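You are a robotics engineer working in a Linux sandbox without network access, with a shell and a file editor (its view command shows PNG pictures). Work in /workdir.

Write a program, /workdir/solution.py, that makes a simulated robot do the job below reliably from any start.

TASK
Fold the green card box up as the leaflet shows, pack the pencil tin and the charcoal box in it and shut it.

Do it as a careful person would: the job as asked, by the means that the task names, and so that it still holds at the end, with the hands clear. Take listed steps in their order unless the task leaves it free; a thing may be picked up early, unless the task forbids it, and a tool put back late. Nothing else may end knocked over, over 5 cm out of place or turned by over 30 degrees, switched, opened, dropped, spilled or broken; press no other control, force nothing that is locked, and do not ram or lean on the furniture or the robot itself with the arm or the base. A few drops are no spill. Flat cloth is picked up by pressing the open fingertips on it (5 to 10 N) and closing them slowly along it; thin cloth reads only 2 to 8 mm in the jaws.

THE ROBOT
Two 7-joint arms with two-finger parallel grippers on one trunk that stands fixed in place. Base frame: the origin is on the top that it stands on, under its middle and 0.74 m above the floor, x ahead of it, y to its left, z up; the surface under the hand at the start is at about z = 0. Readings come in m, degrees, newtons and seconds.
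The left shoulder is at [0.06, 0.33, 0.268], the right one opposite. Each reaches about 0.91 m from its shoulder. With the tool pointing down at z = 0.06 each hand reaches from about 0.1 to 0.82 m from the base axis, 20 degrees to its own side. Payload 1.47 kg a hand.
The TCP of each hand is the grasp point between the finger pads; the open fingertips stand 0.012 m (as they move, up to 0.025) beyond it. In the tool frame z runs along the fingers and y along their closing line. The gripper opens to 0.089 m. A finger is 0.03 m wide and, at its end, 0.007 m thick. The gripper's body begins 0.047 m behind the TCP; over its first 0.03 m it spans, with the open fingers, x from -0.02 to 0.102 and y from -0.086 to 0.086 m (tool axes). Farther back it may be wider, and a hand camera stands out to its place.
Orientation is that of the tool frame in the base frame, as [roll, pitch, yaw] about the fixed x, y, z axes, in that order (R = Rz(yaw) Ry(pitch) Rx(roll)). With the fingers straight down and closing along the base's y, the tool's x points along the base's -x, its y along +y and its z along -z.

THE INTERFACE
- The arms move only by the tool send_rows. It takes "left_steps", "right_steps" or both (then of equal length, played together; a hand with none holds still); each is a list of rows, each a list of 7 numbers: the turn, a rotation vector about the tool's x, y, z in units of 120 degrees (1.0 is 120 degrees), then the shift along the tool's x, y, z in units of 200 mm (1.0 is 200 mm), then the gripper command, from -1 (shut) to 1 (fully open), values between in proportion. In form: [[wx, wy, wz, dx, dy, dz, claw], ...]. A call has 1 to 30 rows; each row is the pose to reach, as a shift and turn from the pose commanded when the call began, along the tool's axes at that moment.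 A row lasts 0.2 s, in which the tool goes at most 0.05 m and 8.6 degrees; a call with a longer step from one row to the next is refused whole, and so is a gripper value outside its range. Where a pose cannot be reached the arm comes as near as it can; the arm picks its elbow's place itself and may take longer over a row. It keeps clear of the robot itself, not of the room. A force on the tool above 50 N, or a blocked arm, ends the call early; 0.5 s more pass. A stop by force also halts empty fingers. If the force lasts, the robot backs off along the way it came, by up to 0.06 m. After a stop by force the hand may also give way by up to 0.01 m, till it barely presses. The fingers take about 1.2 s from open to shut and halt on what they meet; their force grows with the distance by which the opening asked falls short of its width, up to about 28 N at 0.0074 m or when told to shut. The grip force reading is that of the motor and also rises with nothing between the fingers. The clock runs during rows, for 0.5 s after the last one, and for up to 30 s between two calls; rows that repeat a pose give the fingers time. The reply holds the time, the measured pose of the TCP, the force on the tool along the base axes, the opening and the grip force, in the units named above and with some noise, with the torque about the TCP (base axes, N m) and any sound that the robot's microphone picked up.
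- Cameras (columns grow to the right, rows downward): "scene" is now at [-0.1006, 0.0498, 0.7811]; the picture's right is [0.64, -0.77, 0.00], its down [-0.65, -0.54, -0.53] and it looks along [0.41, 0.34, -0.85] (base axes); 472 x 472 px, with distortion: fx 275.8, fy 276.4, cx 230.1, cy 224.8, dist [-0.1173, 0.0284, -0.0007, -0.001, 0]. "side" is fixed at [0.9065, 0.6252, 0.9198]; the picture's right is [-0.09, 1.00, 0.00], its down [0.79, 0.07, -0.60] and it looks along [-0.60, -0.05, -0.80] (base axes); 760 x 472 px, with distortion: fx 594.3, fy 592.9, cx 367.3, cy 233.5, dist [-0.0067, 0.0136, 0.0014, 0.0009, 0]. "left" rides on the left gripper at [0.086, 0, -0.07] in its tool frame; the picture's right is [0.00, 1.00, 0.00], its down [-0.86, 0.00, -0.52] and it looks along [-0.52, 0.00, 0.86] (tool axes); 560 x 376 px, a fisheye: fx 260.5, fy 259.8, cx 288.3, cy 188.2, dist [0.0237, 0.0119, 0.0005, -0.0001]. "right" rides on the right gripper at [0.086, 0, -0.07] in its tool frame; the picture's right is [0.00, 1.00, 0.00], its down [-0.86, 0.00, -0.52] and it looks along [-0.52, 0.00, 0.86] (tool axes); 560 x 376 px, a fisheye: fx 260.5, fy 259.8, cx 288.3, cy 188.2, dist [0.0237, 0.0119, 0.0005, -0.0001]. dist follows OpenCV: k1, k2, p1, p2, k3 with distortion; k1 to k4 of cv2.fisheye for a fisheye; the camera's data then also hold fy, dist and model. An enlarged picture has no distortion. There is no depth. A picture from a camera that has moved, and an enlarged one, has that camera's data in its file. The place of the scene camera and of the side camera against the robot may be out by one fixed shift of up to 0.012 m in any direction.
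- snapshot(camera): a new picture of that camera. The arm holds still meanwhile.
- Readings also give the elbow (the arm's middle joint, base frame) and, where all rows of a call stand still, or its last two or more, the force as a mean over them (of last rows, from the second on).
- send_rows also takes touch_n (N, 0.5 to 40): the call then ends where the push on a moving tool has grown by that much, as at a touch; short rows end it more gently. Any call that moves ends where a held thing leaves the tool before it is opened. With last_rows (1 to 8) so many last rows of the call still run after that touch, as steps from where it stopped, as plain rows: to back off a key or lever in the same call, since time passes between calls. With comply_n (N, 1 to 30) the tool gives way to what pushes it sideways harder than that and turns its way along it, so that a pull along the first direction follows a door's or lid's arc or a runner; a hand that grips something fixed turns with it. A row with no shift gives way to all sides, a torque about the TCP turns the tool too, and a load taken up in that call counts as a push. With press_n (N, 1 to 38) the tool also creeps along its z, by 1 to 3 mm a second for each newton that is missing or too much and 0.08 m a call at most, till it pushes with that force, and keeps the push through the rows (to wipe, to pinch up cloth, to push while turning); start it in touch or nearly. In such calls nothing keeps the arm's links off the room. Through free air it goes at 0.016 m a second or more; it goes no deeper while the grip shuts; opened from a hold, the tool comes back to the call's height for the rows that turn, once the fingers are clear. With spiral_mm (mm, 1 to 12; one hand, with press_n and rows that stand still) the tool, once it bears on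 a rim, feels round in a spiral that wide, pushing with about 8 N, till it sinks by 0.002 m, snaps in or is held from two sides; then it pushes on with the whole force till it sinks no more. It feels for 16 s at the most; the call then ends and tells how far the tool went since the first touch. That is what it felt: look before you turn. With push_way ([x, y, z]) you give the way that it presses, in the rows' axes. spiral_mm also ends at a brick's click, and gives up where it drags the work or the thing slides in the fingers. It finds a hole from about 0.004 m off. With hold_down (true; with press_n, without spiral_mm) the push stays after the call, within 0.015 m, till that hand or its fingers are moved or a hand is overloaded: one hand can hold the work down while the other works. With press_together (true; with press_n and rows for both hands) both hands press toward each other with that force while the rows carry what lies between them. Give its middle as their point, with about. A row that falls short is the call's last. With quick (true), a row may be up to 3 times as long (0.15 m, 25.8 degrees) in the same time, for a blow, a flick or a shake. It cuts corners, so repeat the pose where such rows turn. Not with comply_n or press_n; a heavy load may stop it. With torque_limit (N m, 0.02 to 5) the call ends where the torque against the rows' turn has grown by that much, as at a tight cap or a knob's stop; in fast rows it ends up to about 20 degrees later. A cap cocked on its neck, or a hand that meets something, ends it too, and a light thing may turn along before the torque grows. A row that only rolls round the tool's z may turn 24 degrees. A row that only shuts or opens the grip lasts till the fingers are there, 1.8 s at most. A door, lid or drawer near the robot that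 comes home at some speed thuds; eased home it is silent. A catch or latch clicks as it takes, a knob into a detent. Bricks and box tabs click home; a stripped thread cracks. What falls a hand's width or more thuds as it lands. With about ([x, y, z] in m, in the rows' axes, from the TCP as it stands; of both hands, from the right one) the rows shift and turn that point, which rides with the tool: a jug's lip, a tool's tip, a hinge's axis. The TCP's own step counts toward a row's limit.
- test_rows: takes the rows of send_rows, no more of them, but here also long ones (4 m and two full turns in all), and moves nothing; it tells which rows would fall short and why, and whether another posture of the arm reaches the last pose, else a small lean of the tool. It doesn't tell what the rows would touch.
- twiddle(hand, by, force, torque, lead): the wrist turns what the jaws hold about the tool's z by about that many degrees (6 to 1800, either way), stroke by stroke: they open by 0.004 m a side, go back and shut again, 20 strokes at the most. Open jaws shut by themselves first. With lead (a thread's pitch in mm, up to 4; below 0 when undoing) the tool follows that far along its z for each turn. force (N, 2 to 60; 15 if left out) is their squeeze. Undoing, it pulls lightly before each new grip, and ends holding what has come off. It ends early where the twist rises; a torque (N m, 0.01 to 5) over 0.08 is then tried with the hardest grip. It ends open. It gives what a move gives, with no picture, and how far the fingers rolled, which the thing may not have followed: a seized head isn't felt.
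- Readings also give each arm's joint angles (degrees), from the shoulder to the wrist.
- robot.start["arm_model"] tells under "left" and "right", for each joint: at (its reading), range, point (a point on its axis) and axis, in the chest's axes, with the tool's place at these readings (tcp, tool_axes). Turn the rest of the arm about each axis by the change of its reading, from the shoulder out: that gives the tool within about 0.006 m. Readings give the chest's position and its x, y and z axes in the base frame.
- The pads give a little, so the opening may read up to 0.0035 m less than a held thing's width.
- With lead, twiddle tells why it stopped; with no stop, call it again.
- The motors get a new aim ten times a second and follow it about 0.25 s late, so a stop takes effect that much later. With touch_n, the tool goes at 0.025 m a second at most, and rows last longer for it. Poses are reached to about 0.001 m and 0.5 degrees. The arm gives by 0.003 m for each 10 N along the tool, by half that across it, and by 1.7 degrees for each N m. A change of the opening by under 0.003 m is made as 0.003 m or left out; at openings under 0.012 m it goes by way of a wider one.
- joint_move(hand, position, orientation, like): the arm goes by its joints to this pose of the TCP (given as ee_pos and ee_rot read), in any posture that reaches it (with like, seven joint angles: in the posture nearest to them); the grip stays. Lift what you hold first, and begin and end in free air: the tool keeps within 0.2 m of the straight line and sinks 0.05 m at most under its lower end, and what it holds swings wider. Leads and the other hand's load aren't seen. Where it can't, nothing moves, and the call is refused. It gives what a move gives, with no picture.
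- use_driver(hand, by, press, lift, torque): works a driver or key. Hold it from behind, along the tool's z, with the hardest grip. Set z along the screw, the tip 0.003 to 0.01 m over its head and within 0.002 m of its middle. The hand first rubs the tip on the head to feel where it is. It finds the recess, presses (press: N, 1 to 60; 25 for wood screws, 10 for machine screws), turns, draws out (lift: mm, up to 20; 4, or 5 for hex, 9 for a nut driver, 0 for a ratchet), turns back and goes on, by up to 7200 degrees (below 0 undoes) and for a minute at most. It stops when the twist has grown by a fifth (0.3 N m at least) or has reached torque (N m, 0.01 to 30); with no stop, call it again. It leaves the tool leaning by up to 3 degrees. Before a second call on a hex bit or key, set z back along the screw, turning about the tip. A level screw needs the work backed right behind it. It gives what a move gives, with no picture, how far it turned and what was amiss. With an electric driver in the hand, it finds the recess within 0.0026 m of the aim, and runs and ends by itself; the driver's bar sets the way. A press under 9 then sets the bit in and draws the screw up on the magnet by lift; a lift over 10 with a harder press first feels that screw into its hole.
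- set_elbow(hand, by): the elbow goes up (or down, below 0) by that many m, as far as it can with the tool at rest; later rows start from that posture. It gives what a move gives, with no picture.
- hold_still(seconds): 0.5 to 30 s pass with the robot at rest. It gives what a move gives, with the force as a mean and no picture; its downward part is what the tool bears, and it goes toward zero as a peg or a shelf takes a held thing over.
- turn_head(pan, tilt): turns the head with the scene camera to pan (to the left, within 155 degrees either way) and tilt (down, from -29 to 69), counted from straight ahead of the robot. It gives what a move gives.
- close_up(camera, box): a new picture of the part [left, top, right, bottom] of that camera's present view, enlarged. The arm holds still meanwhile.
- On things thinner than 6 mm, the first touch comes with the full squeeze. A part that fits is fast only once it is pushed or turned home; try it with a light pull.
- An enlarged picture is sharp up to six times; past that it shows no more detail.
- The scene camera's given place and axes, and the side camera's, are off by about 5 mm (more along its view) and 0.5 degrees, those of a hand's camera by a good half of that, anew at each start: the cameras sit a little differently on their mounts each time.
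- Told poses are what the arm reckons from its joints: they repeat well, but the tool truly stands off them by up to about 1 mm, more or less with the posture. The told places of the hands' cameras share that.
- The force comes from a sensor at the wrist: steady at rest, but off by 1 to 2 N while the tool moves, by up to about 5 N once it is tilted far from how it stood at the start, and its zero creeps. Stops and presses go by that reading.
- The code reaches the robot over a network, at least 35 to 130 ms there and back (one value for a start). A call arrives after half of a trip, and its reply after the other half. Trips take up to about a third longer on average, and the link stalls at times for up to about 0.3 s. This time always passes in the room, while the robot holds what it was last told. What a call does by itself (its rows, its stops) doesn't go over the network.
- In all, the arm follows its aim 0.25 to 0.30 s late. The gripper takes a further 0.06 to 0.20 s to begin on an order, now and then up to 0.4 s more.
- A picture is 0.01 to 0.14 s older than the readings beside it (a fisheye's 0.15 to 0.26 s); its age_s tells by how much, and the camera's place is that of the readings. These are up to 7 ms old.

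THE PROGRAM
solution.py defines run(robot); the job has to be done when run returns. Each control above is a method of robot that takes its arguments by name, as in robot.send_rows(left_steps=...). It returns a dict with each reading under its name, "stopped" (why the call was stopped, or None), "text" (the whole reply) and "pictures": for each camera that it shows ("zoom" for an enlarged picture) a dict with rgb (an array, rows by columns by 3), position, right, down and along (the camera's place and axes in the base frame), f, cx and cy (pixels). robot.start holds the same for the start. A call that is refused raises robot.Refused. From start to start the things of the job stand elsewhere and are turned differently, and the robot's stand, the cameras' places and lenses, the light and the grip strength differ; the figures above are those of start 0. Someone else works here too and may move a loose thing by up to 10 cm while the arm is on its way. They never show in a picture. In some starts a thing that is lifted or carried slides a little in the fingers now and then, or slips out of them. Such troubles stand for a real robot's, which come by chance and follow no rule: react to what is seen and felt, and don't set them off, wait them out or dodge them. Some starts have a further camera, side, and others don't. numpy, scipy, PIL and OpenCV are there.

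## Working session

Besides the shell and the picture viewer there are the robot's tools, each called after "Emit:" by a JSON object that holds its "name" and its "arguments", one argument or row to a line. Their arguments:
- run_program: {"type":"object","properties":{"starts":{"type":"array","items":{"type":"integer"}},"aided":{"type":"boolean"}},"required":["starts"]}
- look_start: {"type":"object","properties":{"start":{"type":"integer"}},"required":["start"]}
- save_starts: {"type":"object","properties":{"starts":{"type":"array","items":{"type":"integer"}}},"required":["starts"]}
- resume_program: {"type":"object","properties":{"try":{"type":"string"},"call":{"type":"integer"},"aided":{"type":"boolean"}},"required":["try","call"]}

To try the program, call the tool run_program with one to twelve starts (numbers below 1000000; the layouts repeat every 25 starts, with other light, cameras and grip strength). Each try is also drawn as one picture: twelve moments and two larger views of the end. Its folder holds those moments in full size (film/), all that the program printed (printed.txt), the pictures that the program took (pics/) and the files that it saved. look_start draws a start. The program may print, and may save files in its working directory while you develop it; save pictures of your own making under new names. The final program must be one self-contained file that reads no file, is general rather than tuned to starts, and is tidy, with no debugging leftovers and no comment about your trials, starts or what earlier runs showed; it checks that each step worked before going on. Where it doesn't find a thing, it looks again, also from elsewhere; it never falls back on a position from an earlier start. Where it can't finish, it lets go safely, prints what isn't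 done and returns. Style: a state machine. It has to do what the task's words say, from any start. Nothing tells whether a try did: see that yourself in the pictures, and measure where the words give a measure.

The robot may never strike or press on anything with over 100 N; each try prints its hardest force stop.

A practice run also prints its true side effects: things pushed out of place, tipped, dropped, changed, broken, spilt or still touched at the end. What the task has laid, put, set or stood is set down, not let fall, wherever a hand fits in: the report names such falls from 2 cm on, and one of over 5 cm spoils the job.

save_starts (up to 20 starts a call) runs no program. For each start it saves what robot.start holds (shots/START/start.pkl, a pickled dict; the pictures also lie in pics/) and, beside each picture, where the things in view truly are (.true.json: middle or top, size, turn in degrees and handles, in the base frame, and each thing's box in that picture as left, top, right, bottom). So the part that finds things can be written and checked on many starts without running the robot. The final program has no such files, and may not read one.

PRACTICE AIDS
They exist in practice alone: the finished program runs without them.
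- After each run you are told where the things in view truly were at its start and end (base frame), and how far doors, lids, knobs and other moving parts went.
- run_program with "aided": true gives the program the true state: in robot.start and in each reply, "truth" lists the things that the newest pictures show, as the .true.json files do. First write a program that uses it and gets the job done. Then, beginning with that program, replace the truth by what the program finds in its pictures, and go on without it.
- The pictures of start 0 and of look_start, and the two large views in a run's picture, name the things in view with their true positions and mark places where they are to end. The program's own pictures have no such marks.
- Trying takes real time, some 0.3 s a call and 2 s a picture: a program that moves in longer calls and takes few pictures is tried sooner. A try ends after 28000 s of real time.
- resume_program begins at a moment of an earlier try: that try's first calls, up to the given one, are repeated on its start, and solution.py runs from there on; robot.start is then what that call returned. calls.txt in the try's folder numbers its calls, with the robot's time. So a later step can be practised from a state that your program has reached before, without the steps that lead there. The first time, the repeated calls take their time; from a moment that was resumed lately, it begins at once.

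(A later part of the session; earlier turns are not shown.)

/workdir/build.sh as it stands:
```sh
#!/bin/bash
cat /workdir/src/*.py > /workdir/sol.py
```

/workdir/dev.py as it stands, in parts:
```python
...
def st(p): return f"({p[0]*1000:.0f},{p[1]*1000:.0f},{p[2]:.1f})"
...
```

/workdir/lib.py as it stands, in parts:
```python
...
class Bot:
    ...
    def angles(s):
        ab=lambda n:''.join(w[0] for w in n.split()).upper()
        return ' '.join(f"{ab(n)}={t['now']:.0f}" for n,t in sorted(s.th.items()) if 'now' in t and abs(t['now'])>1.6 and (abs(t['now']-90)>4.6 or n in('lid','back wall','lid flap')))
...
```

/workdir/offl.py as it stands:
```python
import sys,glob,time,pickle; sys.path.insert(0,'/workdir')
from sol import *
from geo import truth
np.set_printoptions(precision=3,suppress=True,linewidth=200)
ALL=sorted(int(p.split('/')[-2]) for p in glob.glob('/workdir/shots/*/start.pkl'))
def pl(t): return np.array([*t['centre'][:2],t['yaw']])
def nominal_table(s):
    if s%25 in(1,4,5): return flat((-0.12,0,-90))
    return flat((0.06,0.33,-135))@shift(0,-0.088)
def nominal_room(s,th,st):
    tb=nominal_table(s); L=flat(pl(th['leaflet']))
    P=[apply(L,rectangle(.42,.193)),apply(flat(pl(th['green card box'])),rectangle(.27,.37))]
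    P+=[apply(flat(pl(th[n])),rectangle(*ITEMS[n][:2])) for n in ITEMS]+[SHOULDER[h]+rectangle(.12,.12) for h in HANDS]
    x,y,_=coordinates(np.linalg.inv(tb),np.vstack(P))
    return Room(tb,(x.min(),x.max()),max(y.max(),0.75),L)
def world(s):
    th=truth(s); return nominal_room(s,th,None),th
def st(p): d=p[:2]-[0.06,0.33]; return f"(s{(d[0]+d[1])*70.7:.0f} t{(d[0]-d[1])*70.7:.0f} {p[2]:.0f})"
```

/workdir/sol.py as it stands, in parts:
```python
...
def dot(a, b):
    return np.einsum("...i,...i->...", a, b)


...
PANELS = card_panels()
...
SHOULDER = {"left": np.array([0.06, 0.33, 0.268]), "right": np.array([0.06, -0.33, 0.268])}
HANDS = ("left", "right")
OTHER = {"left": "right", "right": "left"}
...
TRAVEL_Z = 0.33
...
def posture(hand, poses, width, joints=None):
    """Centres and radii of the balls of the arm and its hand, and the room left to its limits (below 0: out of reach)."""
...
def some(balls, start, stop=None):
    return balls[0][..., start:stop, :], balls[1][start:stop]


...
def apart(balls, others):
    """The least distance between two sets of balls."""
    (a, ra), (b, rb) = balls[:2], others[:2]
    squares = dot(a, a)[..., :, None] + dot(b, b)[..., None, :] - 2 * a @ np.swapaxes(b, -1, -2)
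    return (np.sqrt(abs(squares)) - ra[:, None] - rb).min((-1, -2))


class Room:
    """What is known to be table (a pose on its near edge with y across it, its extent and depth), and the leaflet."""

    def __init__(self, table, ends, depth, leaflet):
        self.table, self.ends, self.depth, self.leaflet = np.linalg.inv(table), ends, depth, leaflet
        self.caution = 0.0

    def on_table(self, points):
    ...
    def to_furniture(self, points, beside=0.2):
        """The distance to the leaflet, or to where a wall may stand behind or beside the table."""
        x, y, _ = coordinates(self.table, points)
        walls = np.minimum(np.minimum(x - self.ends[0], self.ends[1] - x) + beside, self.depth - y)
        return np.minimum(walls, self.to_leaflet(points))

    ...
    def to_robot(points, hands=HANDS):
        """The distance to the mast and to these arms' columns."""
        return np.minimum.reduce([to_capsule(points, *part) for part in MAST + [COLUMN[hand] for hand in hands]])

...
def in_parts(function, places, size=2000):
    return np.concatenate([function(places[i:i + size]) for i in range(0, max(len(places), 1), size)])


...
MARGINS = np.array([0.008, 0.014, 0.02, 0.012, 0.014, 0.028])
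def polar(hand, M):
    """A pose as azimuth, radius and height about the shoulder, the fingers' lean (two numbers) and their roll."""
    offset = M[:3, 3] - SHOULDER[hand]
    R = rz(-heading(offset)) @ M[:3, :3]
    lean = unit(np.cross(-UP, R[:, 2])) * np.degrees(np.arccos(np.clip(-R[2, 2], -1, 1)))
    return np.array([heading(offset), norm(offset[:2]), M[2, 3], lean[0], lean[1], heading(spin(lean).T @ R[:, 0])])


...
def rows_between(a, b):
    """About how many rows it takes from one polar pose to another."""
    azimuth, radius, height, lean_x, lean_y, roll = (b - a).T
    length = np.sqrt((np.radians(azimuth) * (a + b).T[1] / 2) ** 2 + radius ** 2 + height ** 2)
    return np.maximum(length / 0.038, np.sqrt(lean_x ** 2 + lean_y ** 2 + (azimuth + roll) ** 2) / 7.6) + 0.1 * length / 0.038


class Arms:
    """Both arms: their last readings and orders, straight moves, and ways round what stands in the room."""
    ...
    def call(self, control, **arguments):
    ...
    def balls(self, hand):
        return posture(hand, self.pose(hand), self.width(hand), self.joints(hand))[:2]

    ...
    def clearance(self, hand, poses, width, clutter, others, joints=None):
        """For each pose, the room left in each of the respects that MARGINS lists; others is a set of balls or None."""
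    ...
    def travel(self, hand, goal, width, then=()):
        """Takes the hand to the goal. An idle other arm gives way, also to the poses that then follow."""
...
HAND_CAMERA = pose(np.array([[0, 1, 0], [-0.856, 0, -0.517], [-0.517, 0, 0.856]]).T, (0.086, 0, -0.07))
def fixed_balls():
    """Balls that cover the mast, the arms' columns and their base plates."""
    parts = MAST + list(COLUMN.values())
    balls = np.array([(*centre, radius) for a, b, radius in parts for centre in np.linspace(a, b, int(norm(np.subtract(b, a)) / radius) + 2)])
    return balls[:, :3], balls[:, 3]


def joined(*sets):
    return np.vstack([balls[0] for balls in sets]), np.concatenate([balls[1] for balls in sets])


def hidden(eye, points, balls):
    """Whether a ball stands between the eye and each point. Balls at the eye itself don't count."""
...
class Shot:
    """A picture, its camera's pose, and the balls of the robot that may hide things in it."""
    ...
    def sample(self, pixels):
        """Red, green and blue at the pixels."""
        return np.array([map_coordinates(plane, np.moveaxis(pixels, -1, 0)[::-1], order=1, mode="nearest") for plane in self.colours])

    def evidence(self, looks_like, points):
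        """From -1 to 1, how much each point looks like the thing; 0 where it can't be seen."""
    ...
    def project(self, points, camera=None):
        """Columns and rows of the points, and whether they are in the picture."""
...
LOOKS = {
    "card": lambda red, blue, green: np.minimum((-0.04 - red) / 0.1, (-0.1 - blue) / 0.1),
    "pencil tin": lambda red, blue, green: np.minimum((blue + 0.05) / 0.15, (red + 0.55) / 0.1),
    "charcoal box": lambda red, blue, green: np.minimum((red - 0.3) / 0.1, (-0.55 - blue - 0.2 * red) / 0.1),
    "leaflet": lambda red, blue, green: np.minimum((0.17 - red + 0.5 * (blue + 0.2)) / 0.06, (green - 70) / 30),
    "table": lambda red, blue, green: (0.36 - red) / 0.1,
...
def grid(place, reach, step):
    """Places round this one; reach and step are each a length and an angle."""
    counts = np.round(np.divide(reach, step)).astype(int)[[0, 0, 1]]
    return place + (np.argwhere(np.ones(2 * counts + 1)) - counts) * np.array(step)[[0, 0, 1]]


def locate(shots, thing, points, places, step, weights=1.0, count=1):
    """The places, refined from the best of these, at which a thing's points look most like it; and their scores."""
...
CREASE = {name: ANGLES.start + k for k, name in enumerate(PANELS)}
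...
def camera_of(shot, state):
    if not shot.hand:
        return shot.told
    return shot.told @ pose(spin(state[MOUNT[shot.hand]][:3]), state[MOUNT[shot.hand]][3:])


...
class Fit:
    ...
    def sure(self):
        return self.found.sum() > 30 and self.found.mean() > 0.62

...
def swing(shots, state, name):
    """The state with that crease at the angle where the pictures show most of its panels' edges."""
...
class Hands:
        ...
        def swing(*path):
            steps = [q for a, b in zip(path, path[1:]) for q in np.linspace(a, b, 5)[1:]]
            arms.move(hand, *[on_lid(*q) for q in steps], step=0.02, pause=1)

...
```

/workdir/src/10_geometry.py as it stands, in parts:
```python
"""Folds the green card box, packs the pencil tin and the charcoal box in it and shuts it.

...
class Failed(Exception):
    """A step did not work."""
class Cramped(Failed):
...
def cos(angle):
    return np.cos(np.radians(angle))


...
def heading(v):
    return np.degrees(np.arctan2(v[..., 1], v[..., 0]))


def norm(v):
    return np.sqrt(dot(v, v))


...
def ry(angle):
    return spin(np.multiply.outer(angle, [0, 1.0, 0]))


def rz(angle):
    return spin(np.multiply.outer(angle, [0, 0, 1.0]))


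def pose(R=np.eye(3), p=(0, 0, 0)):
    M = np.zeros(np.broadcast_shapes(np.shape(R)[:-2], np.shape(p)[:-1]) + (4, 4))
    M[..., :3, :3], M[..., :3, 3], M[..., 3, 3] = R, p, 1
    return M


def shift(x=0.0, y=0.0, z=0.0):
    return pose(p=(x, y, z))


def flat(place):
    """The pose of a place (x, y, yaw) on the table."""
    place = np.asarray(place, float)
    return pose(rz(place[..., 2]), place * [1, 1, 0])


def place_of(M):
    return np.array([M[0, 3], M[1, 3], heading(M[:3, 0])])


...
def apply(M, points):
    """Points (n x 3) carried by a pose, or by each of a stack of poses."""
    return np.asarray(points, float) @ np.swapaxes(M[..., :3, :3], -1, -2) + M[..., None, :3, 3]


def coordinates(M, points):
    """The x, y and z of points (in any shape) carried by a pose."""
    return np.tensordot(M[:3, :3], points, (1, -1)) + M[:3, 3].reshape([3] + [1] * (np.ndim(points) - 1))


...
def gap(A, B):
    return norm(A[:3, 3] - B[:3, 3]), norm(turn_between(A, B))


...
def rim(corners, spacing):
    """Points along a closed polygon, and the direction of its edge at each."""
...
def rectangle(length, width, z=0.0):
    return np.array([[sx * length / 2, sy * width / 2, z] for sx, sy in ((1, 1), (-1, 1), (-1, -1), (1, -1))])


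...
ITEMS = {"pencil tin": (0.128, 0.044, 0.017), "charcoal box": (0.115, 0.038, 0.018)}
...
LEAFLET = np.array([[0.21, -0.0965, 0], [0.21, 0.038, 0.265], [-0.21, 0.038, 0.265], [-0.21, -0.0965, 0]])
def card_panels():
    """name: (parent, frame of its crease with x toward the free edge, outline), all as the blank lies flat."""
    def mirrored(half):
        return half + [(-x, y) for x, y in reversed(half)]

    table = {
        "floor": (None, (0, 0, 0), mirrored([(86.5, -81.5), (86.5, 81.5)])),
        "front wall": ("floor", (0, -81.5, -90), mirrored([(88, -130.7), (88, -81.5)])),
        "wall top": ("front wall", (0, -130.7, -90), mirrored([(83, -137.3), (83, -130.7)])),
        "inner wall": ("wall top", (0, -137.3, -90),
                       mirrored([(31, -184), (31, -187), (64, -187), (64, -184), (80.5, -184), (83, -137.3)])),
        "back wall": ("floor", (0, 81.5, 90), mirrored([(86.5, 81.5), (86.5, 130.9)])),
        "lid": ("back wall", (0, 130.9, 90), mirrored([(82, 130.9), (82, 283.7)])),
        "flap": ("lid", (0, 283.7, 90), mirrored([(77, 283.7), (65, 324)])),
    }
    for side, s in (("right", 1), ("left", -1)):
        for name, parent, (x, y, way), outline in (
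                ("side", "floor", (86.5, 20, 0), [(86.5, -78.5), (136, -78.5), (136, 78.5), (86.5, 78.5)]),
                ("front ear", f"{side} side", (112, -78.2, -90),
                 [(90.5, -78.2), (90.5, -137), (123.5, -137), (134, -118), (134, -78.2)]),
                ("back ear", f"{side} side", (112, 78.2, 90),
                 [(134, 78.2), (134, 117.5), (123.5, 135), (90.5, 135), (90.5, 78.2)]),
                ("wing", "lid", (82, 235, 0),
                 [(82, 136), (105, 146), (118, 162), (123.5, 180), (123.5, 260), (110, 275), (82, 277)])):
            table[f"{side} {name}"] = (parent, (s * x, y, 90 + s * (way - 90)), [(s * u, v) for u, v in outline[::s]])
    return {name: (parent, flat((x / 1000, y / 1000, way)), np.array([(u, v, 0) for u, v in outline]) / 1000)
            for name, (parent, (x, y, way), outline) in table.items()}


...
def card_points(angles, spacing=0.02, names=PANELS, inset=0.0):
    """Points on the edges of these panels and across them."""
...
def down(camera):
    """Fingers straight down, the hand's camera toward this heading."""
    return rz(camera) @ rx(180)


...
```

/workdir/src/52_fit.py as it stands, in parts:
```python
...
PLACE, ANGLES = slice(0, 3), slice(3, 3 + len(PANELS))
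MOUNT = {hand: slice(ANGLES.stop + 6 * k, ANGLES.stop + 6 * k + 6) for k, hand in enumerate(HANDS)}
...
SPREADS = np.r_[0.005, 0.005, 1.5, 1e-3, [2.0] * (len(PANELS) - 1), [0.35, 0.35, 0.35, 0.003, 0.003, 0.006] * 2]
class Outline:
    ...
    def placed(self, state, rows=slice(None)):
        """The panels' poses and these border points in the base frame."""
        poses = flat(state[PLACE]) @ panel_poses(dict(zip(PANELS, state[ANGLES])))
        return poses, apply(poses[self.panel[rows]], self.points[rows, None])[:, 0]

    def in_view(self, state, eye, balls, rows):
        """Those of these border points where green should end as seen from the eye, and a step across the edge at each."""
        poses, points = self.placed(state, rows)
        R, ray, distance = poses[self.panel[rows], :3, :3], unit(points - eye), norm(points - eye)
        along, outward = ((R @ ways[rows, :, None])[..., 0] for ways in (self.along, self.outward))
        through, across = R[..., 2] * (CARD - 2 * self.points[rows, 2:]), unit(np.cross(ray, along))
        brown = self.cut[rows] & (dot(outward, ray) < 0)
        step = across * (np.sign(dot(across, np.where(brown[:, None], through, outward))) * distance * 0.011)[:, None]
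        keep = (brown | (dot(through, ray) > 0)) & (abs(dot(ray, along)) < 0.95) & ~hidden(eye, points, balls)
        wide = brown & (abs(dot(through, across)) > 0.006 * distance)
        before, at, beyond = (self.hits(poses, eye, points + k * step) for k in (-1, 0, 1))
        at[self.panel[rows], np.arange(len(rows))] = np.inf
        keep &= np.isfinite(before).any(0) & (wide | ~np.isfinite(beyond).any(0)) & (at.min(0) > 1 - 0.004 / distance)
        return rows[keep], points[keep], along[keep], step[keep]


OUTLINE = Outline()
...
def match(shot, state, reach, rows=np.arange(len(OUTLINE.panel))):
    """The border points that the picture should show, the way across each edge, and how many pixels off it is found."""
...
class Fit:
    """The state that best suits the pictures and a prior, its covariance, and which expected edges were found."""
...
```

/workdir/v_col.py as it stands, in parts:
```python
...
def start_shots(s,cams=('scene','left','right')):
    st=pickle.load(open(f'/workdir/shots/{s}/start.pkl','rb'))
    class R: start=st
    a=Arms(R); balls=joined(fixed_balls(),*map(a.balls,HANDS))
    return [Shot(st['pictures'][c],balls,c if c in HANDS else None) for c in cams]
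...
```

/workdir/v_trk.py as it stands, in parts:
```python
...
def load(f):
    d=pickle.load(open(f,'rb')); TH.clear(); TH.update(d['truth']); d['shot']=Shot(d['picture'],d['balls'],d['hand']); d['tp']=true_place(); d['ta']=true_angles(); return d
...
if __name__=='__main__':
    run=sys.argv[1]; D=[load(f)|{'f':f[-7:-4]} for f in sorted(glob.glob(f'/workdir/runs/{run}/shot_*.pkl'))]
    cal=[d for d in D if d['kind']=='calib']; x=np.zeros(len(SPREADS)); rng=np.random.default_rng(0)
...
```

View /tmp/a.png

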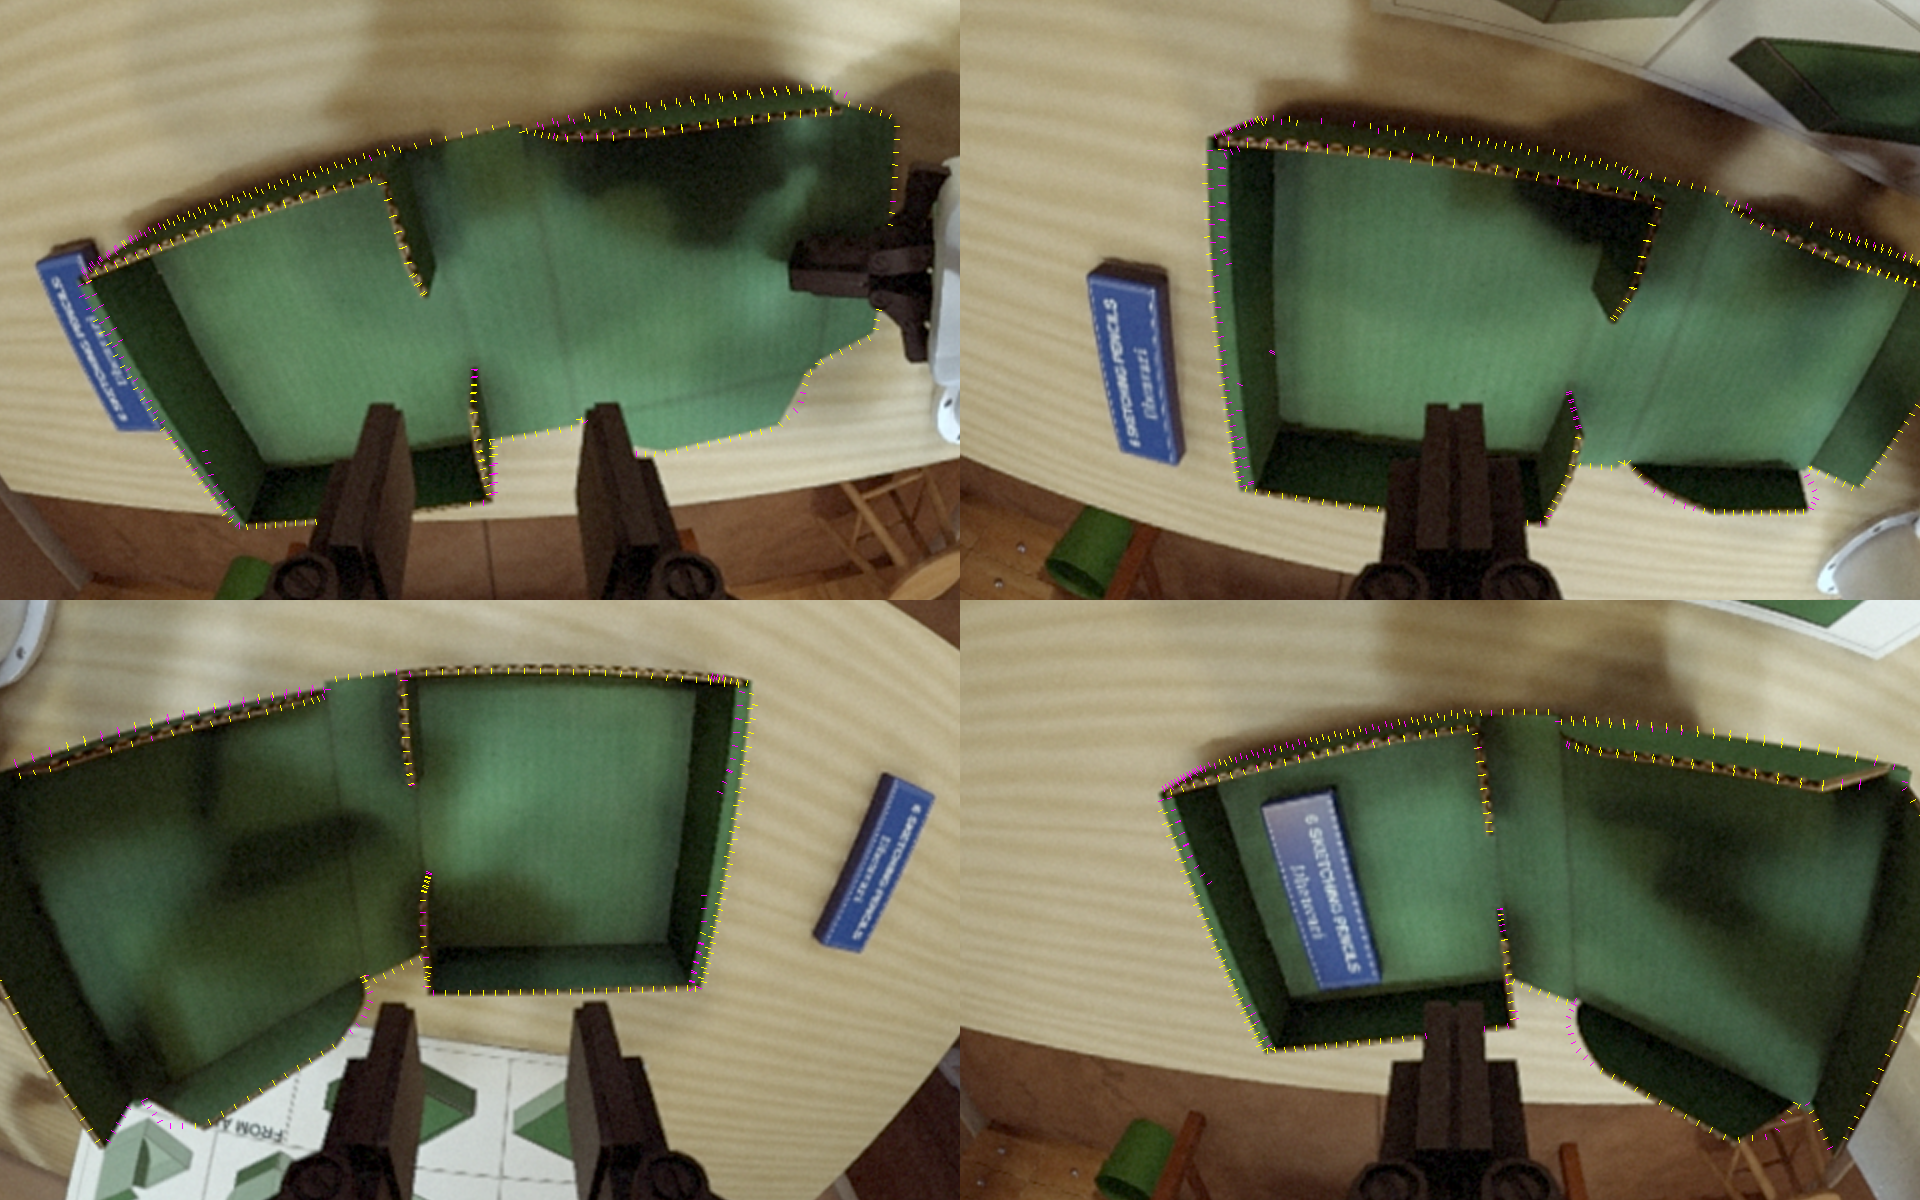

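```bash
cd /workdir && export OMP_NUM_THREADS=1 OPENBLAS_NUM_THREADS=1; sed -i 's|(at.min(0) > 1 - 0.004 / distance)|(at.min(0) > 1 - 0.0005 / distance)|' src/52_fit.py; ./build.sh; cat > v_res.py <<'EOF'
from v_trk import *
acc={}
for run in sorted(glob.glob('/workdir/runs/06[68]*')):
    D=[load(f) for f in sorted(glob.glob(f'{run}/shot_*.pkl'))]; cal=[d for d in D if d['kind']=='calib']
    if not cal: continue
    x=np.zeros(len(SPREADS)); x[PLACE]=cal[0]['tp']; F=Fit([d['shot'] for d in cal],x,np.diag(SPREADS**2)); x,P=F.state,F.covariance
    print(run[-10:],st(x[PLACE]-cal[0]['tp']),F.found.sum(),round(F.found.mean(),2),x[MOUNT[cal[0]['hand']]]*[1,1,1,1e3,1e3,1e3])
    for d in D:
        if d['kind'] not in('box','calib'): continue
        x=x.copy(); x[PLACE]=d['tp']; x[ANGLES]=[d['ta'].get(n,0) for n in PANELS]
        Q=np.diag(SPREADS**2); Q[ANGLES.stop:,ANGLES.stop:]=P[ANGLES.stop:,ANGLES.stop:]; Q[ANGLES,ANGLES]*=.02
        F=Fit([d['shot']],x,Q); x=F.state; sh=d['shot']
        rows,n,off=match(sh,x,6); poses,pts=OUTLINE.placed(x,rows)
        out=(poses[OUTLINE.panel[rows],:3,:3]@OUTLINE.outward[rows,:,None])[...,0]
        k=dot(sh.project(pts+.001*out)[0]-sh.project(pts)[0],n)
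        for r,o,kk in zip(rows,off,k):
            if abs(kk)>.6 and np.isfinite(o) and OUTLINE.cut[r] and abs(poses[OUTLINE.panel[r],2,2])>.98:
                p=OUTLINE.points[r]; acc.setdefault((list(PANELS)[OUTLINE.panel[r]].replace('right ','').replace('left ',''),round(abs(p[0])*1000),round(p[1]*1000)),[]).append(o/kk)
last=None
for k in sorted(acc,key=lambda k:(k[0],k[2],k[1])):
    if len(acc[k])>15:
        if k[0]!=last: print('\n',k[0],end=': '); last=k[0]
        print(f"({k[1]},{k[2]}){np.median(acc[k]):+.1f}",end=' ')
EOF
python v_res.py
```

```text
066_start0 (1,-0,0.1) 619 0.86 [-0.372  0.196  0.047  0.307 -2.467  4.759]
66_start10 (0,0,-0.0) 577 0.83 [ -0.216   0.076  -0.015  -1.444  -2.229 -13.584]
066_start6 (-1,-0,0.2) 559 0.82 [ 0.196  0.332 -0.117 -1.076 -0.386 -0.526]
066_start7 (-0,1,-0.1) 611 0.93 [-0.028 -0.156  0.435  1.483  0.301 -0.338]
068_start0 (0,-0,0.1) 611 0.85 [-0.329  0.374  0.123 -0.742 -1.658  4.154]
68_start10 (-0,-0,-0.0) 577 0.82 [ -0.251   0.077  -0.04   -1.273  -1.75  -13.455]
68_start13 (2,0,0.3) 581 0.87 [-0.229 -0.159 -0.65   0.193 -2.022 -2.201]
068_start2 (1,1,0.2) 555 0.81 [-0.294 -0.072  0.235  0.924  0.786 -3.683]
068_start6 (-1,-1,0.0) 545 0.79 [ 0.209  0.303  0.097 -0.749 -0.342 -0.655]
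068_start7 (-1,-0,-0.2) 604 0.93 [-0.194 -0.083  0.426  2.123 -0.484 -0.389]

 back ear: (134,81)+0.1 (90,82)-0.4 (134,88)-0.2 (90,89)-0.3 (134,95)-0.1 (90,96)-0.2 (134,101)-0.0 (90,103)-0.2 (134,108)+0.0 (90,110)-0.3 (134,114)-0.4 (90,117)-0.3 (132,120)-0.9 (90,124)-0.3 (129,126)-0.4 (90,131)-0.2 (125,132)+0.0 (94,135)-0.2 (100,135)-0.3 (107,135)-0.3 (114,135)-0.1 (120,135)-0.1 
 back wall: (86,85)+0.0 (86,92)-0.0 (86,99)+0.0 (86,106)+0.1 (86,113)+0.1 (86,120)+0.1 (86,127)+0.1 (83,131)+0.7 
 flap: (76,287)+0.7 (74,294)+0.6 (72,300)+0.6 (70,307)+0.6 (68,314)+0.6 (66,321)+0.5 (0,324)+0.2 (7,324)+0.2 (14,324)+0.2 (21,324)+0.2 (27,324)+0.2 (34,324)+0.2 (41,324)+0.2 (48,324)+0.2 (55,324)+0.2 (62,324)+0.2 
 front ear: (94,-137)+0.5 (100,-137)+0.5 (107,-137)+0.5 (114,-137)+0.5 (120,-137)+0.4 (125,-134)+0.3 (90,-133)+0.1 (129,-128)+0.1 (132,-121)-0.3 (134,-115)-0.3 (134,-108)-0.2 (134,-101)-0.2 (134,-95)-0.3 (134,-88)-0.3 (134,-82)-0.2 
 front wall: (84,-131)+0.3 (88,-127)-0.0 (88,-120)+0.0 (88,-113)-0.0 (88,-106)-0.1 (88,-99)-0.3 (88,-92)-0.1 (88,-85)-0.5 
 inner wall: (34,-187)-0.3 (41,-187)-0.0 (48,-187)-0.1 (54,-187)-0.2 (61,-187)-0.3 (31,-186)-0.3 (64,-186)+0.1 (0,-184)+0.1 (7,-184)+0.1 (14,-184)+0.1 (21,-184)+0.1 (28,-184)+0.2 (68,-184)+0.1 (76,-184)+0.0 (81,-181)+0.2 (81,-174)+0.3 (81,-167)+0.4 (82,-161)+0.4 (82,-154)+0.5 (82,-147)+0.5 (83,-141)+0.5 
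 lid: (82,134)+0.9 (82,280)+1.0 (78,284)+0.5 
 side: (136,-75)-0.4 (136,-68)-0.3 (136,-61)-0.3 (136,-54)-0.3 (136,-46)-0.3 (136,-39)-0.3 (136,-32)-0.3 (136,-25)-0.3 (136,-18)-0.3 (136,-11)-0.3 (136,-4)-0.3 (136,4)-0.2 (136,11)-0.3 (136,18)-0.3 (136,25)-0.3 (136,32)-0.3 (136,39)-0.3 (136,46)-0.3 (136,54)-0.3 (136,61)-0.3 (136,68)-0.3 (136,75)-0.3 
 wall top: (83,-134)+0.7 
 wing: (85,137)-0.6 (91,140)-0.1 (96,142)-0.9 (102,145)-2.8 (107,149)-3.5 (111,154)-3.7 (116,159)-4.3 (119,165)-3.9 (121,171)-2.7 (123,177)-1.7 (124,184)-0.5 (124,191)-0.3 (124,198)-0.3 (124,205)-0.3 (124,213)-0.3 (124,220)-0.3 (124,227)-0.3 (124,235)-0.3 (124,242)-0.3 (124,249)-0.3 (124,256)-0.3 (121,262)-0.6 (117,268)-3.0 (112,272)-5.4 (106,275)-6.2 (92,276)-2.5 (100,276)-4.6 (86,277)-0.7 
```

```bash
cd /workdir && python - <<'EOF'
p='src/10_geometry.py'; s=open(p).read()
s=s.replace("[(82, 136), (105, 146), (118, 162), (123.5, 180), (123.5, 260), (110, 275), (82, 277)]","[(82, 136), (96, 143), (111, 159), (123.3, 181), (123.3, 262), (82, 277.5)]")
s=s.replace("mirrored([(83, -137.3), (83, -130.7)])","mirrored([(83.6, -137.3), (83.6, -130.7)])").replace("(80.5, -184), (83, -137.3)]","(80.7, -184), (83.6, -137.3)]")
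s=s.replace("mirrored([(82, 130.9), (82, 283.7)])","mirrored([(83, 130.9), (83, 283.7)])").replace("mirrored([(77, 283.7), (65, 324)])","mirrored([(77.7, 283.7), (65.5, 324)])")
open(p,'w').write(s)

open('src/55_eyes.py','w').write('''
# ---------------------------------------------------------------------------------- keeping track

TABLE_DEPTH = 0.75
ROUGH, FINE = 0.004, 0.0013


def page_points(scale, spacing=0.03):
    return rim(LEAFLET.mean(0) + (LEAFLET - LEAFLET.mean(0)) * scale, spacing)[0]


def item_points(name):
    length, width, height = ITEMS[name]
    return np.vstack([rim(rectangle(length - 0.004, width - 0.004, z), 0.012)[0] for z in (0.003, height)])


def near_edge(shots):
    """A pose on the table's edge behind the robot, with y across the table."""
    def step(lines):
        strips = [[(x, side * y, 0) for x in np.arange(-0.9, 0.9, 0.04) for y in (0.008, 0.025)] for side in (1, -1)]
        table, floor = (sum(shot.evidence(LOOKS["table"], apply(flat(lines), strip)) for shot in shots) for strip in strips)
        return (np.maximum(table, 0) * np.maximum(-floor, 0)).sum(-1)

    lines = np.array([place_of(flat((0, 0, yaw)) @ shift(y=-back)) for yaw in range(-180, 1, 2) for back in np.arange(0.05, 0.5, 0.01)])
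    lines = lines[apply(np.linalg.inv(flat(lines)), list(SHOULDER.values()))[..., 1].min(-1) > 0.04]
    scores = in_parts(step, lines, 300)
    return flat(lines[scores > 0.97 * scores.max()].mean(0)) if scores.max() > 8 else None


class Eyes:
    """What is known of the box and the loose things, and the looks that keep it up to date."""

    def __init__(self, arms):
        self.arms, arms.clutter = arms, self.solid_points
        self.place, self.angles, self.items = None, dict.fromkeys(PANELS, 0.0), {}
        self.mounts, self.covariance = np.zeros(12), np.diag(SPREADS ** 2)
        self.packed, self.tied = set(), None

    def box(self):
        """The box's pose; while a hand holds it, it goes where that hand goes."""
        if not self.tied:
            return flat(self.place)
        hand, position = self.tied
        return flat(self.place + (self.arms.pose(hand)[:3, 3] - position) * [1, 1, 0])

    def tie(self, hand):
        if self.place is not None:
            self.place = place_of(self.box())
        self.tied = (hand, self.arms.pose(hand)[:3, 3]) if hand else None

    def state(self):
        return np.r_[place_of(self.box()), list(self.angles.values()), self.mounts]

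    def knows_camera(self, hand):
        return np.diag(self.covariance)[MOUNT[hand]][3:].max() < 0.0015 ** 2

    def loose(self):
        return {name: place for name, place in self.items.items() if name not in self.packed}

    def solid_points(self, without=None):
        points = [np.array([[0, 0, -1.0]])]
        if self.place is not None:
            points.append(apply(self.box(), card_points(self.angles, 0.03)))
        points += [apply(flat(place), rim(rectangle(*ITEMS[name]), 0.02)[0]) for name, place in self.loose().items() if name != without]
        return np.vstack(points)

    # -- taking pictures

    def screens(self):
        """Balls that cover the robot and the leaflet."""
        sets = [fixed_balls(), *map(self.arms.balls, HANDS)]
        if self.arms.room:
            page = apply(self.arms.room.leaflet, np.vstack([page_points(scale) for scale in (0.9, 0.7, 0.5, 0.3, 0.1)]))
            sets.append((page, np.full(len(page), 0.024)))
        return joined(*sets)

    def shot(self, camera):
        shot = Shot(self.arms.call("snapshot", camera=camera)["pictures"][camera], self.screens(), camera if camera in HANDS else None)
        shot.camera = camera_of(shot, np.r_[np.zeros(ANGLES.stop), self.mounts])
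        return shot

    def sight(self, M, points, screens):
        """From 0 to 1, how well the camera of a hand at this pose sees the points."""
        camera = M @ HAND_CAMERA
        x, y, z = coordinates(np.linalg.inv(camera), points)
        seen = (abs(np.arctan2(x, z)) < 0.95) & (abs(np.arctan2(y, z)) < 0.66) & ~hidden(camera[:3, 3], points, screens)
        return (seen * np.minimum(1, 0.2 / norm(points - camera[:3, 3])) ** 0.5).mean()

    def glance(self, points):
        """Pictures from the hands that see something of the points from where they are."""
        return [self.shot(hand) for hand in HANDS if self.sight(self.arms.pose(hand), points, self.screens()) > 0.12]

    def view(self, points, earlier=()):
        """Takes a free hand to where its camera sees the points well, and otherwise than in the earlier shots."""
        arms, options, count, random = self.arms, [], 400, self.arms.random
        middle, size = points.mean(0), norm(points - points.mean(0)).max()
        for hand in (hand for hand in HANDS if hand != arms.busy):
            width, other = arms.opening[hand], arms.balls(OTHER[hand])
            lean = np.maximum(0, random.uniform(-40, 40, count))
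            R = rz(heading(middle - SHOULDER[hand])) @ ry(-lean) @ down(random.uniform(-140, 140, count) * cos(2 * lean))
            aims = middle + random.normal(0, 0.05, (count, 3)) * [1, 1, 0]
            distance = random.uniform(0.18, 0.3 + size, (count, 1))
            poses = pose(R, aims - distance * (R @ HAND_CAMERA[:3, 2]) - R @ HAND_CAMERA[:3, 3])
            poses = poses[(poses[:, 2, 3] > 0.1) & (poses[:, 2, 3] < TRAVEL_Z)]
            free = arms.clearance(hand, poses, width, self.solid_points(), other if arms.busy else None)
            for M in poses[(free > MARGINS + 0.005).all(-1)]:
                mine = posture(hand, M, width)[:2]
                worth = self.sight(M, points, joined(fixed_balls(), other, mine)) - 0.3 * (apart(mine, other) < MARGINS[-1])
                worth += 0.2 * (self.knows_camera(hand) or any(shot.hand == hand for shot in earlier))
                worth += 0.005 * min([70] + [gap(shot.told, M @ HAND_CAMERA)[1] for shot in earlier if shot.hand])
                options.append((worth - 0.004 * rows_between(polar(hand, arms.aim[hand]), polar(hand, M)), hand, M))
        for _, hand, M in sorted(options, key=lambda option: -option[0])[:20:5]:
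            try:
                arms.travel(hand, M, arms.opening[hand])
                return self.shot(hand)
            except Cramped:
                continue
        raise Failed("no hand finds a place to look from")

    # -- finding things

    def survey(self):
        """Finds the table's edge, the leaflet and the blank with the head's camera, then looks closely at all things."""
        arms, shots = self.arms, [self.shot(camera) for camera in ("scene", *HANDS)]
        pan, tilt = arms.reading["head pan, tilt"]
        page, weights = np.vstack([page_points(0.94), page_points(1.1)]), np.repeat([2, -1], [len(page_points(s)) for s in (0.94, 1.1)])
        for turn in (35, -35, 70, -70, None):
            if (table := near_edge([shot for shot in shots if not shot.hand])) is not None:
                places = self.table_places(table, 0.04, 15)
                (leaflet, score), = locate([shot for shot in shots if not shot.hand], "leaflet", page, places, (0.04, 15), weights, 6)[:1]
                if score > 0.5:
                    break
            if turn is None:
                raise Failed("the table and the leaflet are not to be seen")
            arms.call("turn_head", pan=float(np.clip(pan + turn, -150, 150)), tilt=float(min(tilt, 60)))
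            shots.append(self.shot("scene"))
        arms.room = Room(table, TABLE_DEPTH, flat(leaflet))
        for shot in shots:
            shot.balls = joined(shot.balls, some(self.screens(), len(shot.balls[1])))
        self.place = locate(shots, "card", card_points(self.angles, 0.08, inset=0.004), places, (0.04, 15), count=4)[0][0]
        arms.room.covers(apply(self.box(), rectangle(0.27, 0.37)))
        self.spot_items(shots, self.table_places(table, 0.025, 30, 180))
        shots += self.look_at_box(within=0.0008, shots=shots[1:3])
        for name in ITEMS:
            if name not in self.items:
                self.find_item(name, shots)

    @staticmethod
    def table_places(table, step, turn, full=360):
        places = np.array([(x, y, 0) for x in np.arange(-0.4, 1, step) for y in np.arange(-1, 1, step)])
        across = coordinates(np.linalg.inv(table), places)[1]
        places = places[(across > 0) & (across < TABLE_DEPTH) & (norm(places) < 1.05)]
        return np.vstack([places + [0, 0, yaw] for yaw in range(0, full, turn)])

    def track(self, shots, worked, slack):
        """Fits the box to the pictures: from where it should be, else from wherever nearby there is green in its shape."""
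        own = np.arange(len(SPREADS)) < ANGLES.stop
        state, covariance = self.state(), self.covariance + np.diag((own * slack * SPREADS) ** 2)
        for name in worked:
            covariance[CREASE[name], CREASE[name]] += 6 ** 2
        fit = Fit(shots, state, covariance)
        if not fit.sure() or fit.spreads[:2].max() > ROUGH or fit.found.mean() < 0.72:
            places = np.vstack([grid(state[PLACE] + [0, 0, turn], (0.14, 40), (0.02, 10)) for turn in (0, 180)[:1 + (not any(state[ANGLES]))]])
            for place, _ in locate(shots, "card", card_points(self.angles, 0.07, inset=0.004), places, (0.02, 10), count=2):
                other = Fit(shots, np.r_[place, state[PLACE.stop:]], covariance + np.diag((own * SPREADS) ** 2))
                fit = other if other.score > fit.score + 8 else fit
        for name in list(PANELS)[1:]:
            found, missed = fit.count(name)
            if (name in worked and found < 3 * missed + 4 or missed > 2 * found + 5) and (swung := swing(shots, fit.state, name))[CREASE[name]] != fit.state[CREASE[name]]:
                covariance[CREASE[name], CREASE[name]] += 6 ** 2
                other = Fit(shots, swung, covariance + np.diag((own * SPREADS / 2) ** 2), (6, 4, 3))
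                fit = other if other.found.sum() > fit.found.sum() + 2 and other.score > fit.score else fit
        return fit

    def look_at_box(self, worked=(), within=ROUGH, slack=1.0, shots=None):
        """Finds the box to within that distance, and the angles of the creases that were worked on. Returns its shots."""
        for attempt in range(5):
            points = apply(self.box(), np.vstack([card_points(self.angles, 0.06)] + [card_points(self.angles, 0.01, [name]) for name in worked]))
            shots = shots + [self.view(points, shots)] if attempt else shots or self.glance(points)
            if not shots:
                continue
            fit = self.track(shots, worked, slack)
            if not fit.sure() and len(shots) > 1:
                fit, shots = max((fit, shots), (self.track(shots[-1:], worked, slack), shots[-1:]), key=lambda pair: pair[0].score)
            if not fit.sure():
                continue
            self.tie(self.tied and self.tied[0])
            self.place = fit.state[PLACE]
            shown = all(fit.spreads[CREASE[name]] < 2.5 and fit.count(name)[0] > max(3, fit.count(name)[1]) for name in worked)
            if fit.spreads[:2].max() < within and fit.spreads[2] < 500 * within and shown or attempt > 2:
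                self.angles, self.mounts = dict(zip(PANELS, fit.state[ANGLES])), fit.state[ANGLES.stop:]
                self.covariance = fit.covariance
                self.spot_items(shots)
                return shots
        raise Failed("the box is not to be seen")

    def spot_items(self, shots, anywhere=None):
        """Takes note of the loose things that these pictures show, near where they were or at any of these places."""
        for name in ITEMS if anywhere is not None else self.loose():
            places = anywhere if anywhere is not None else grid(self.items[name], (0.12, 90), (0.02, 30))
            if name not in self.packed and (place := self.item_in(shots, name, places)) is not None:
                self.items[name] = place

    def item_in(self, shots, name, places):
        """The thing's place if one of the pictures shows most of it, or None."""
        points = item_points(name)
        place = locate(shots, name, points, places, (0.02, 30), count=2)[0][0]
        seen = [shot for shot in shots if shot.evidence(LOOKS[name], apply(flat(place), points)).mean() > 0.55]
        if seen:
            nearest = min(seen, key=lambda shot: norm(shot.camera[:3, 3] - place * [1, 1, 0]))
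            return locate([nearest], name, points, grid(place, (0.012, 8), (0.006, 4)), (0.006, 4))[0][0]
        return None

    def find_item(self, name, shots):
        """Looks for a thing all over the table, each time at the nearest part that no picture has shown."""
        places = self.table_places(np.linalg.inv(self.arms.room.table), 0.025, 30, 180)
        spots, last = places[places[:, 2] == 0], self.items.get(name, self.place) * [1, 1, 0]
        spots = spots[(self.arms.room.to_furniture(spots) > 0.03) & (self.arms.room.to_robot(spots) > 0.02)]
        for attempt in range(6):
            if shots and (place := self.item_in(shots, name, places)) is not None:
                self.items[name] = place
                return self.packed.discard(name)
            shown = sum(shot.evidence(lambda *colour: 1, spots) * (1 if shot.hand else 0.5) for shot in shots)
            spot = spots[np.argmin(norm(spots - last) + 0.5 * np.minimum(shown, 2))]
            shots = shots + [self.view(spots[norm(spots - spot) < 0.12], shots)]
        raise Failed(f"the {name} is not to be seen")

''')

p='src/20_room.py'; s=open(p).read()
s=s.replace('''    def __init__(self, table, ends, depth, leaflet):
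        self.table, self.ends, self.depth, self.leaflet = np.linalg.inv(table), ends, depth, leaflet
        self.caution = 0.0
''','''    def __init__(self, table, depth, leaflet):
        self.table, self.depth, self.leaflet = np.linalg.inv(table), depth, leaflet
        self.ends, self.caution = (np.inf, -np.inf), 0.0
        self.covers(np.vstack([apply(leaflet, rectangle(0.42, 0.193)), *(SHOULDER[hand] + rectangle(0.12, 0.12) for hand in HANDS)]))

    def covers(self, points):
        """Takes note that the table reaches under these points."""
        x, y, _ = coordinates(self.table, points)
        self.ends, self.depth = (min(self.ends[0], x.min()), max(self.ends[1], x.max())), max(self.depth, y.max())
''')
open(p,'w').write(s)
p='offl.py'; s=open(p).read()
s=s.replace("    x,y,_=coordinates(np.linalg.inv(tb),np.vstack(P))\n    return Room(tb,(x.min(),x.max()),max(y.max(),0.75),L)","    r=Room(tb,.75,L); r.covers(np.vstack(P)); return r")
open(p,'w').write(s)
EOF
cat > v_sur.py <<'EOF'
"""offline check of the survey's first part on the saved starts"""
from offl import *
import sol
class Stop(Exception): pass
for s in map(int,sys.argv[1:]) if sys.argv[1:] else ALL:
    st_=pickle.load(open(f'/workdir/shots/{s}/start.pkl','rb')); room,th=world(s); turns=[]
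    class R:
        start=st_; Refused=Stop
        def snapshot(self,camera): return st_
        def turn_head(self,**k): turns.append(1); return st_
    a=Arms(R()); e=Eyes(a); sc=[]
    def stop(**k): raise Stop
    e.look_at_box=stop; loc=locate
    def spy(*x,**k):
        r=loc(*x,**k)
        if x[1] in('leaflet','card'): sc.append([round(q[1],2) for q in r[:2]])
        return r
    sol.locate=spy; t=time.time()
    try: e.survey()
    except Stop: pass
    except Failed as f: print(s,f,sc); continue
    def err(p,q,m=360): d=p-q; return f"({d[0]*1000:.0f},{d[1]*1000:.0f},{(d[2]+m/2)%m-m/2:.0f})"
    T=a.room.table@np.linalg.inv(room.table); y=[round(1000*(coordinates(a.room.table,SHOULDER[h])[1])) for h in HANDS]
    print(s,f'{time.time()-t:.0f}s',len(turns),'table',y,round(heading(np.linalg.inv(a.room.table)[:3,0])),'leaf',err(place_of(a.room.leaflet),pl(th['leaflet'])),'box',err(e.place,pl(th['green card box'])),*[err(e.items[n],pl(th[n]),180) if n in e.items else '-' for n in ITEMS],*sc)
EOF
export OMP_NUM_THREADS=1 OPENBLAS_NUM_THREADS=1; ./build.sh; (python v_sur.py 0 1 2 28 4 5 6 7 8 9 10 11 > /tmp/o1 2>&1 & python v_sur.py 12 13 14 15 16 17 18 19 20 21 22 24 > /tmp/o2 2>&1; wait); cat /tmp/o1 /tmp/o2
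```

```text
0 22s 0 table [89, 556] -135 leaf (10,-8,-0) box (-2,1,-0) (0,1,1) - [np.float64(1.17), np.float64(0.73)] [np.float64(1.11), np.float64(1.05)]
1 38s 1 table [221, 209] -89 leaf (11,11,-1) box (3,-1,-3) - (485,796,-18) [np.float64(2.11), np.float64(1.46)] [np.float64(1.4), np.float64(1.37)]
2 23s 0 table [104, 579] -136 leaf (32,-1,-2) box (-10,1,-2) - (4,1,1) [np.float64(1.07), np.float64(0.69)] [np.float64(1.17), np.float64(0.91)]
28 29s 0 table [114, 572] -134 leaf (-7,2,-0) box (-5,1,-1) (2,-7,1) (-5,4,1) [np.float64(1.19), np.float64(0.79)] [np.float64(1.18), np.float64(1.0)]
4 23s 0 table [241, 229] -89 leaf (15,0,-1) box (-7,-8,0) (1,9,0) - [np.float64(1.24), np.float64(0.78)] [np.float64(0.6), np.float64(0.56)]
5 27s 0 table [245, 245] -90 leaf (12,1,-1) box (-1,-8,1) (-2,-2,0) (170,526,-37) [np.float64(0.78), np.float64(0.73)] [np.float64(1.2), np.float64(1.01)]
6 26s 0 table [94, 569] -136 leaf (7,-5,-1) box (-12,-7,0) - - [np.float64(1.14), np.float64(0.66)] [np.float64(1.0), np.float64(0.95)]
7 28s 0 table [104, 562] -134 leaf (18,-2,-1) box (-10,1,-2) (-2,-0,-0) (659,-22,61) [np.float64(1.25), np.float64(0.88)] [np.float64(1.58), np.float64(1.39)]
8 30s 0 table [99, 566] -135 leaf (3,-9,-1) box (-4,-2,-0) - - [np.float64(1.43), np.float64(0.73)] [np.float64(1.14), np.float64(1.11)]
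9 32s 0 table [109, 576] -135 leaf (13,13,-0) box (-61,-108,178) - - [np.float64(0.95), np.float64(0.69)] [np.float64(1.57), np.float64(1.56)]
10 28s 0 table [104, 562] -134 leaf (21,4,-1) box (-33,-122,179) - (63,-30,-85) [np.float64(1.36), np.float64(0.77)] [np.float64(1.46), np.float64(1.16)]
11 31s 0 table [94, 569] -136 leaf (-4,-6,-3) box (-0,-0,1) - (513,21,56) [np.float64(1.12), np.float64(0.91)] [np.float64(1.37), np.float64(1.09)]
12 23s 0 table [94, 569] -136 leaf (23,5,1) box (-15,-3,-1) (-2,-0,-1) (5,1,0) [np.float64(0.89), np.float64(0.78)] [np.float64(1.0), np.float64(0.93)]
13 23s 0 table [104, 579] -136 leaf (3,8,-1) box (-79,-105,176) - (432,-71,-76) [np.float64(1.05), np.float64(0.69)] [np.float64(0.99), np.float64(0.87)]
14 27s 0 table [104, 562] -134 leaf (21,-3,0) box (-6,0,-2) (-1,4,0) - [np.float64(1.12), np.float64(0.69)] [np.float64(1.34), np.float64(1.18)]
15 28s 0 table [94, 552] -134 leaf (23,-4,-0) box (-40,-108,174) - - [np.float64(1.09), np.float64(0.71)] [np.float64(1.31), np.float64(1.2)]
16 30s 0 table [94, 552] -134 leaf (19,-5,1) box (-6,-2,0) - (10,-0,-0) [np.float64(0.86), np.float64(0.64)] [np.float64(1.33), np.float64(1.04)]
17 28s 0 table [104, 579] -136 leaf (-5,-3,2) box (-113,-67,178) - - [np.float64(1.08), np.float64(0.66)] [np.float64(1.15), np.float64(1.15)]
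18 29s 0 table [94, 552] -134 leaf (15,-2,-1) box (-4,-7,1) (1,3,1) - [np.float64(0.98), np.float64(0.82)] [np.float64(1.56), np.float64(1.19)]
19 29s 0 table [99, 566] -135 leaf (-0,-8,-2) box (-6,-3,0) (-1,-2,-0) (579,-23,51) [np.float64(1.03), np.float64(0.9)] [np.float64(1.81), np.float64(1.62)]
20 26s 0 table [104, 562] -134 leaf (25,22,-0) box (-24,9,-9) - (537,-46,53) [np.float64(1.08), np.float64(0.85)] [np.float64(1.36), np.float64(1.1)]
21 35s 0 table [94, 569] -136 leaf (15,3,-1) box (-8,0,-1) - - [np.float64(1.02), np.float64(0.65)] [np.float64(1.13), np.float64(1.02)]
22 31s 0 table [104, 562] -134 leaf (26,0,-1) box (-2,-1,-1) - - [np.float64(1.3), np.float64(0.94)] [np.float64(1.52), np.float64(1.48)]
24 30s 0 table [99, 566] -135 leaf (2,-9,-0) box (-18,1,2) - - [np.float64(1.27), np.float64(0.74)] [np.float64(1.21), np.float64(1.1)]
```

```bash
cd /workdir && export OMP_NUM_THREADS=1 OPENBLAS_NUM_THREADS=1; cat > v_crop.py <<'EOF'
from v_col import *
import matplotlib
EOF
python -c "import matplotlib" 2>&1 | tail -1; cat > v_crop.py <<'EOF'
from v_col import *
rows={n:[] for n in ITEMS}; sc=np.full((520,1500,3),255,np.uint8)
def dot_(k,r,b,c):
    for x,y in zip(r,b): cv2.circle(sc,(int(k*750+250+x*300),int(170-y*240)),1,c,-1)
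for k in range(2):
    for v in np.arange(-.6,1.5,.2): cv2.line(sc,(int(k*750+250+v*300),0),(int(k*750+250+v*300),520),(220,220,220)); cv2.putText(sc,f'{v:.1f}',(int(k*750+240+v*300),515),0,.4,(0,0,0))
    for v in np.arange(-1.4,.7,.2): cv2.line(sc,(k*750,int(170-v*240)),(k*750+750,int(170-v*240)),(220,220,220)); cv2.putText(sc,f'{v:.1f}',(k*750,int(170-v*240)),0,.4,(0,0,0))
rng=np.random.default_rng(0); sizes=set()
for s in ALL:
    room,th=world(s); sizes.add(str([th[n]['size'] for n in('leaflet',*ITEMS)]))
    for sh in start_shots(s):
        sets={n:apply(flat(pl(th[n])),item_points(n)) for n in ITEMS}
        g=apply(np.linalg.inv(room.table),rng.uniform((room.ends[0],.02,0),(room.ends[1],.73,0),(150,3))); g=g[np.all([norm(g-th[n]['centre'])>.09 for n in ITEMS],0)]
        for n,P,c in (('t',g,(150,150,150)),('a',sets['pencil tin'],(255,0,0)),('b',sets['charcoal box'],(0,0,255))):
            px,ok=sh.project(P); ok&=~hidden(sh.camera[:3,3],P,sh.balls); r,gg,b=sh.sample(px[ok]); m=(r+gg>50)
            dot_(int(bool(sh.hand)),np.log(r/gg)[m],np.log(b/gg)[m],c)
        if not sh.hand:
            for n in ITEMS:
                px,ok=sh.project(sets[n]); c=px.mean(0); im=cv2.getRectSubPix(sh.picture['rgb'][...,::-1].copy(),(52,52),tuple(map(float,c))); im=cv2.resize(im,None,fx=3,fy=3)
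                hid=hidden(sh.camera[:3,3],sets[n],sh.balls).mean(); cv2.putText(im,f'{s} h{hid:.1f}',(2,14),0,.5,(0,255,255),1); rows[n].append(im)
print(sizes)
A=rows['pencil tin']+rows['charcoal box']; M=np.vstack([np.hstack(A[i:i+12]) for i in range(0,48,12)])
cv2.imwrite('/tmp/a.png',np.vstack([M,np.pad(sc,((0,0),(0,M.shape[1]-1500),(0,0)))]))
EOF
python v_crop.py
```

```text
ModuleNotFoundError: No module named 'matplotlib'
{'[[0.42, 0.193, 0.265], [0.128, 0.044, 0.017], [0.115, 0.038, 0.018]]'}
```

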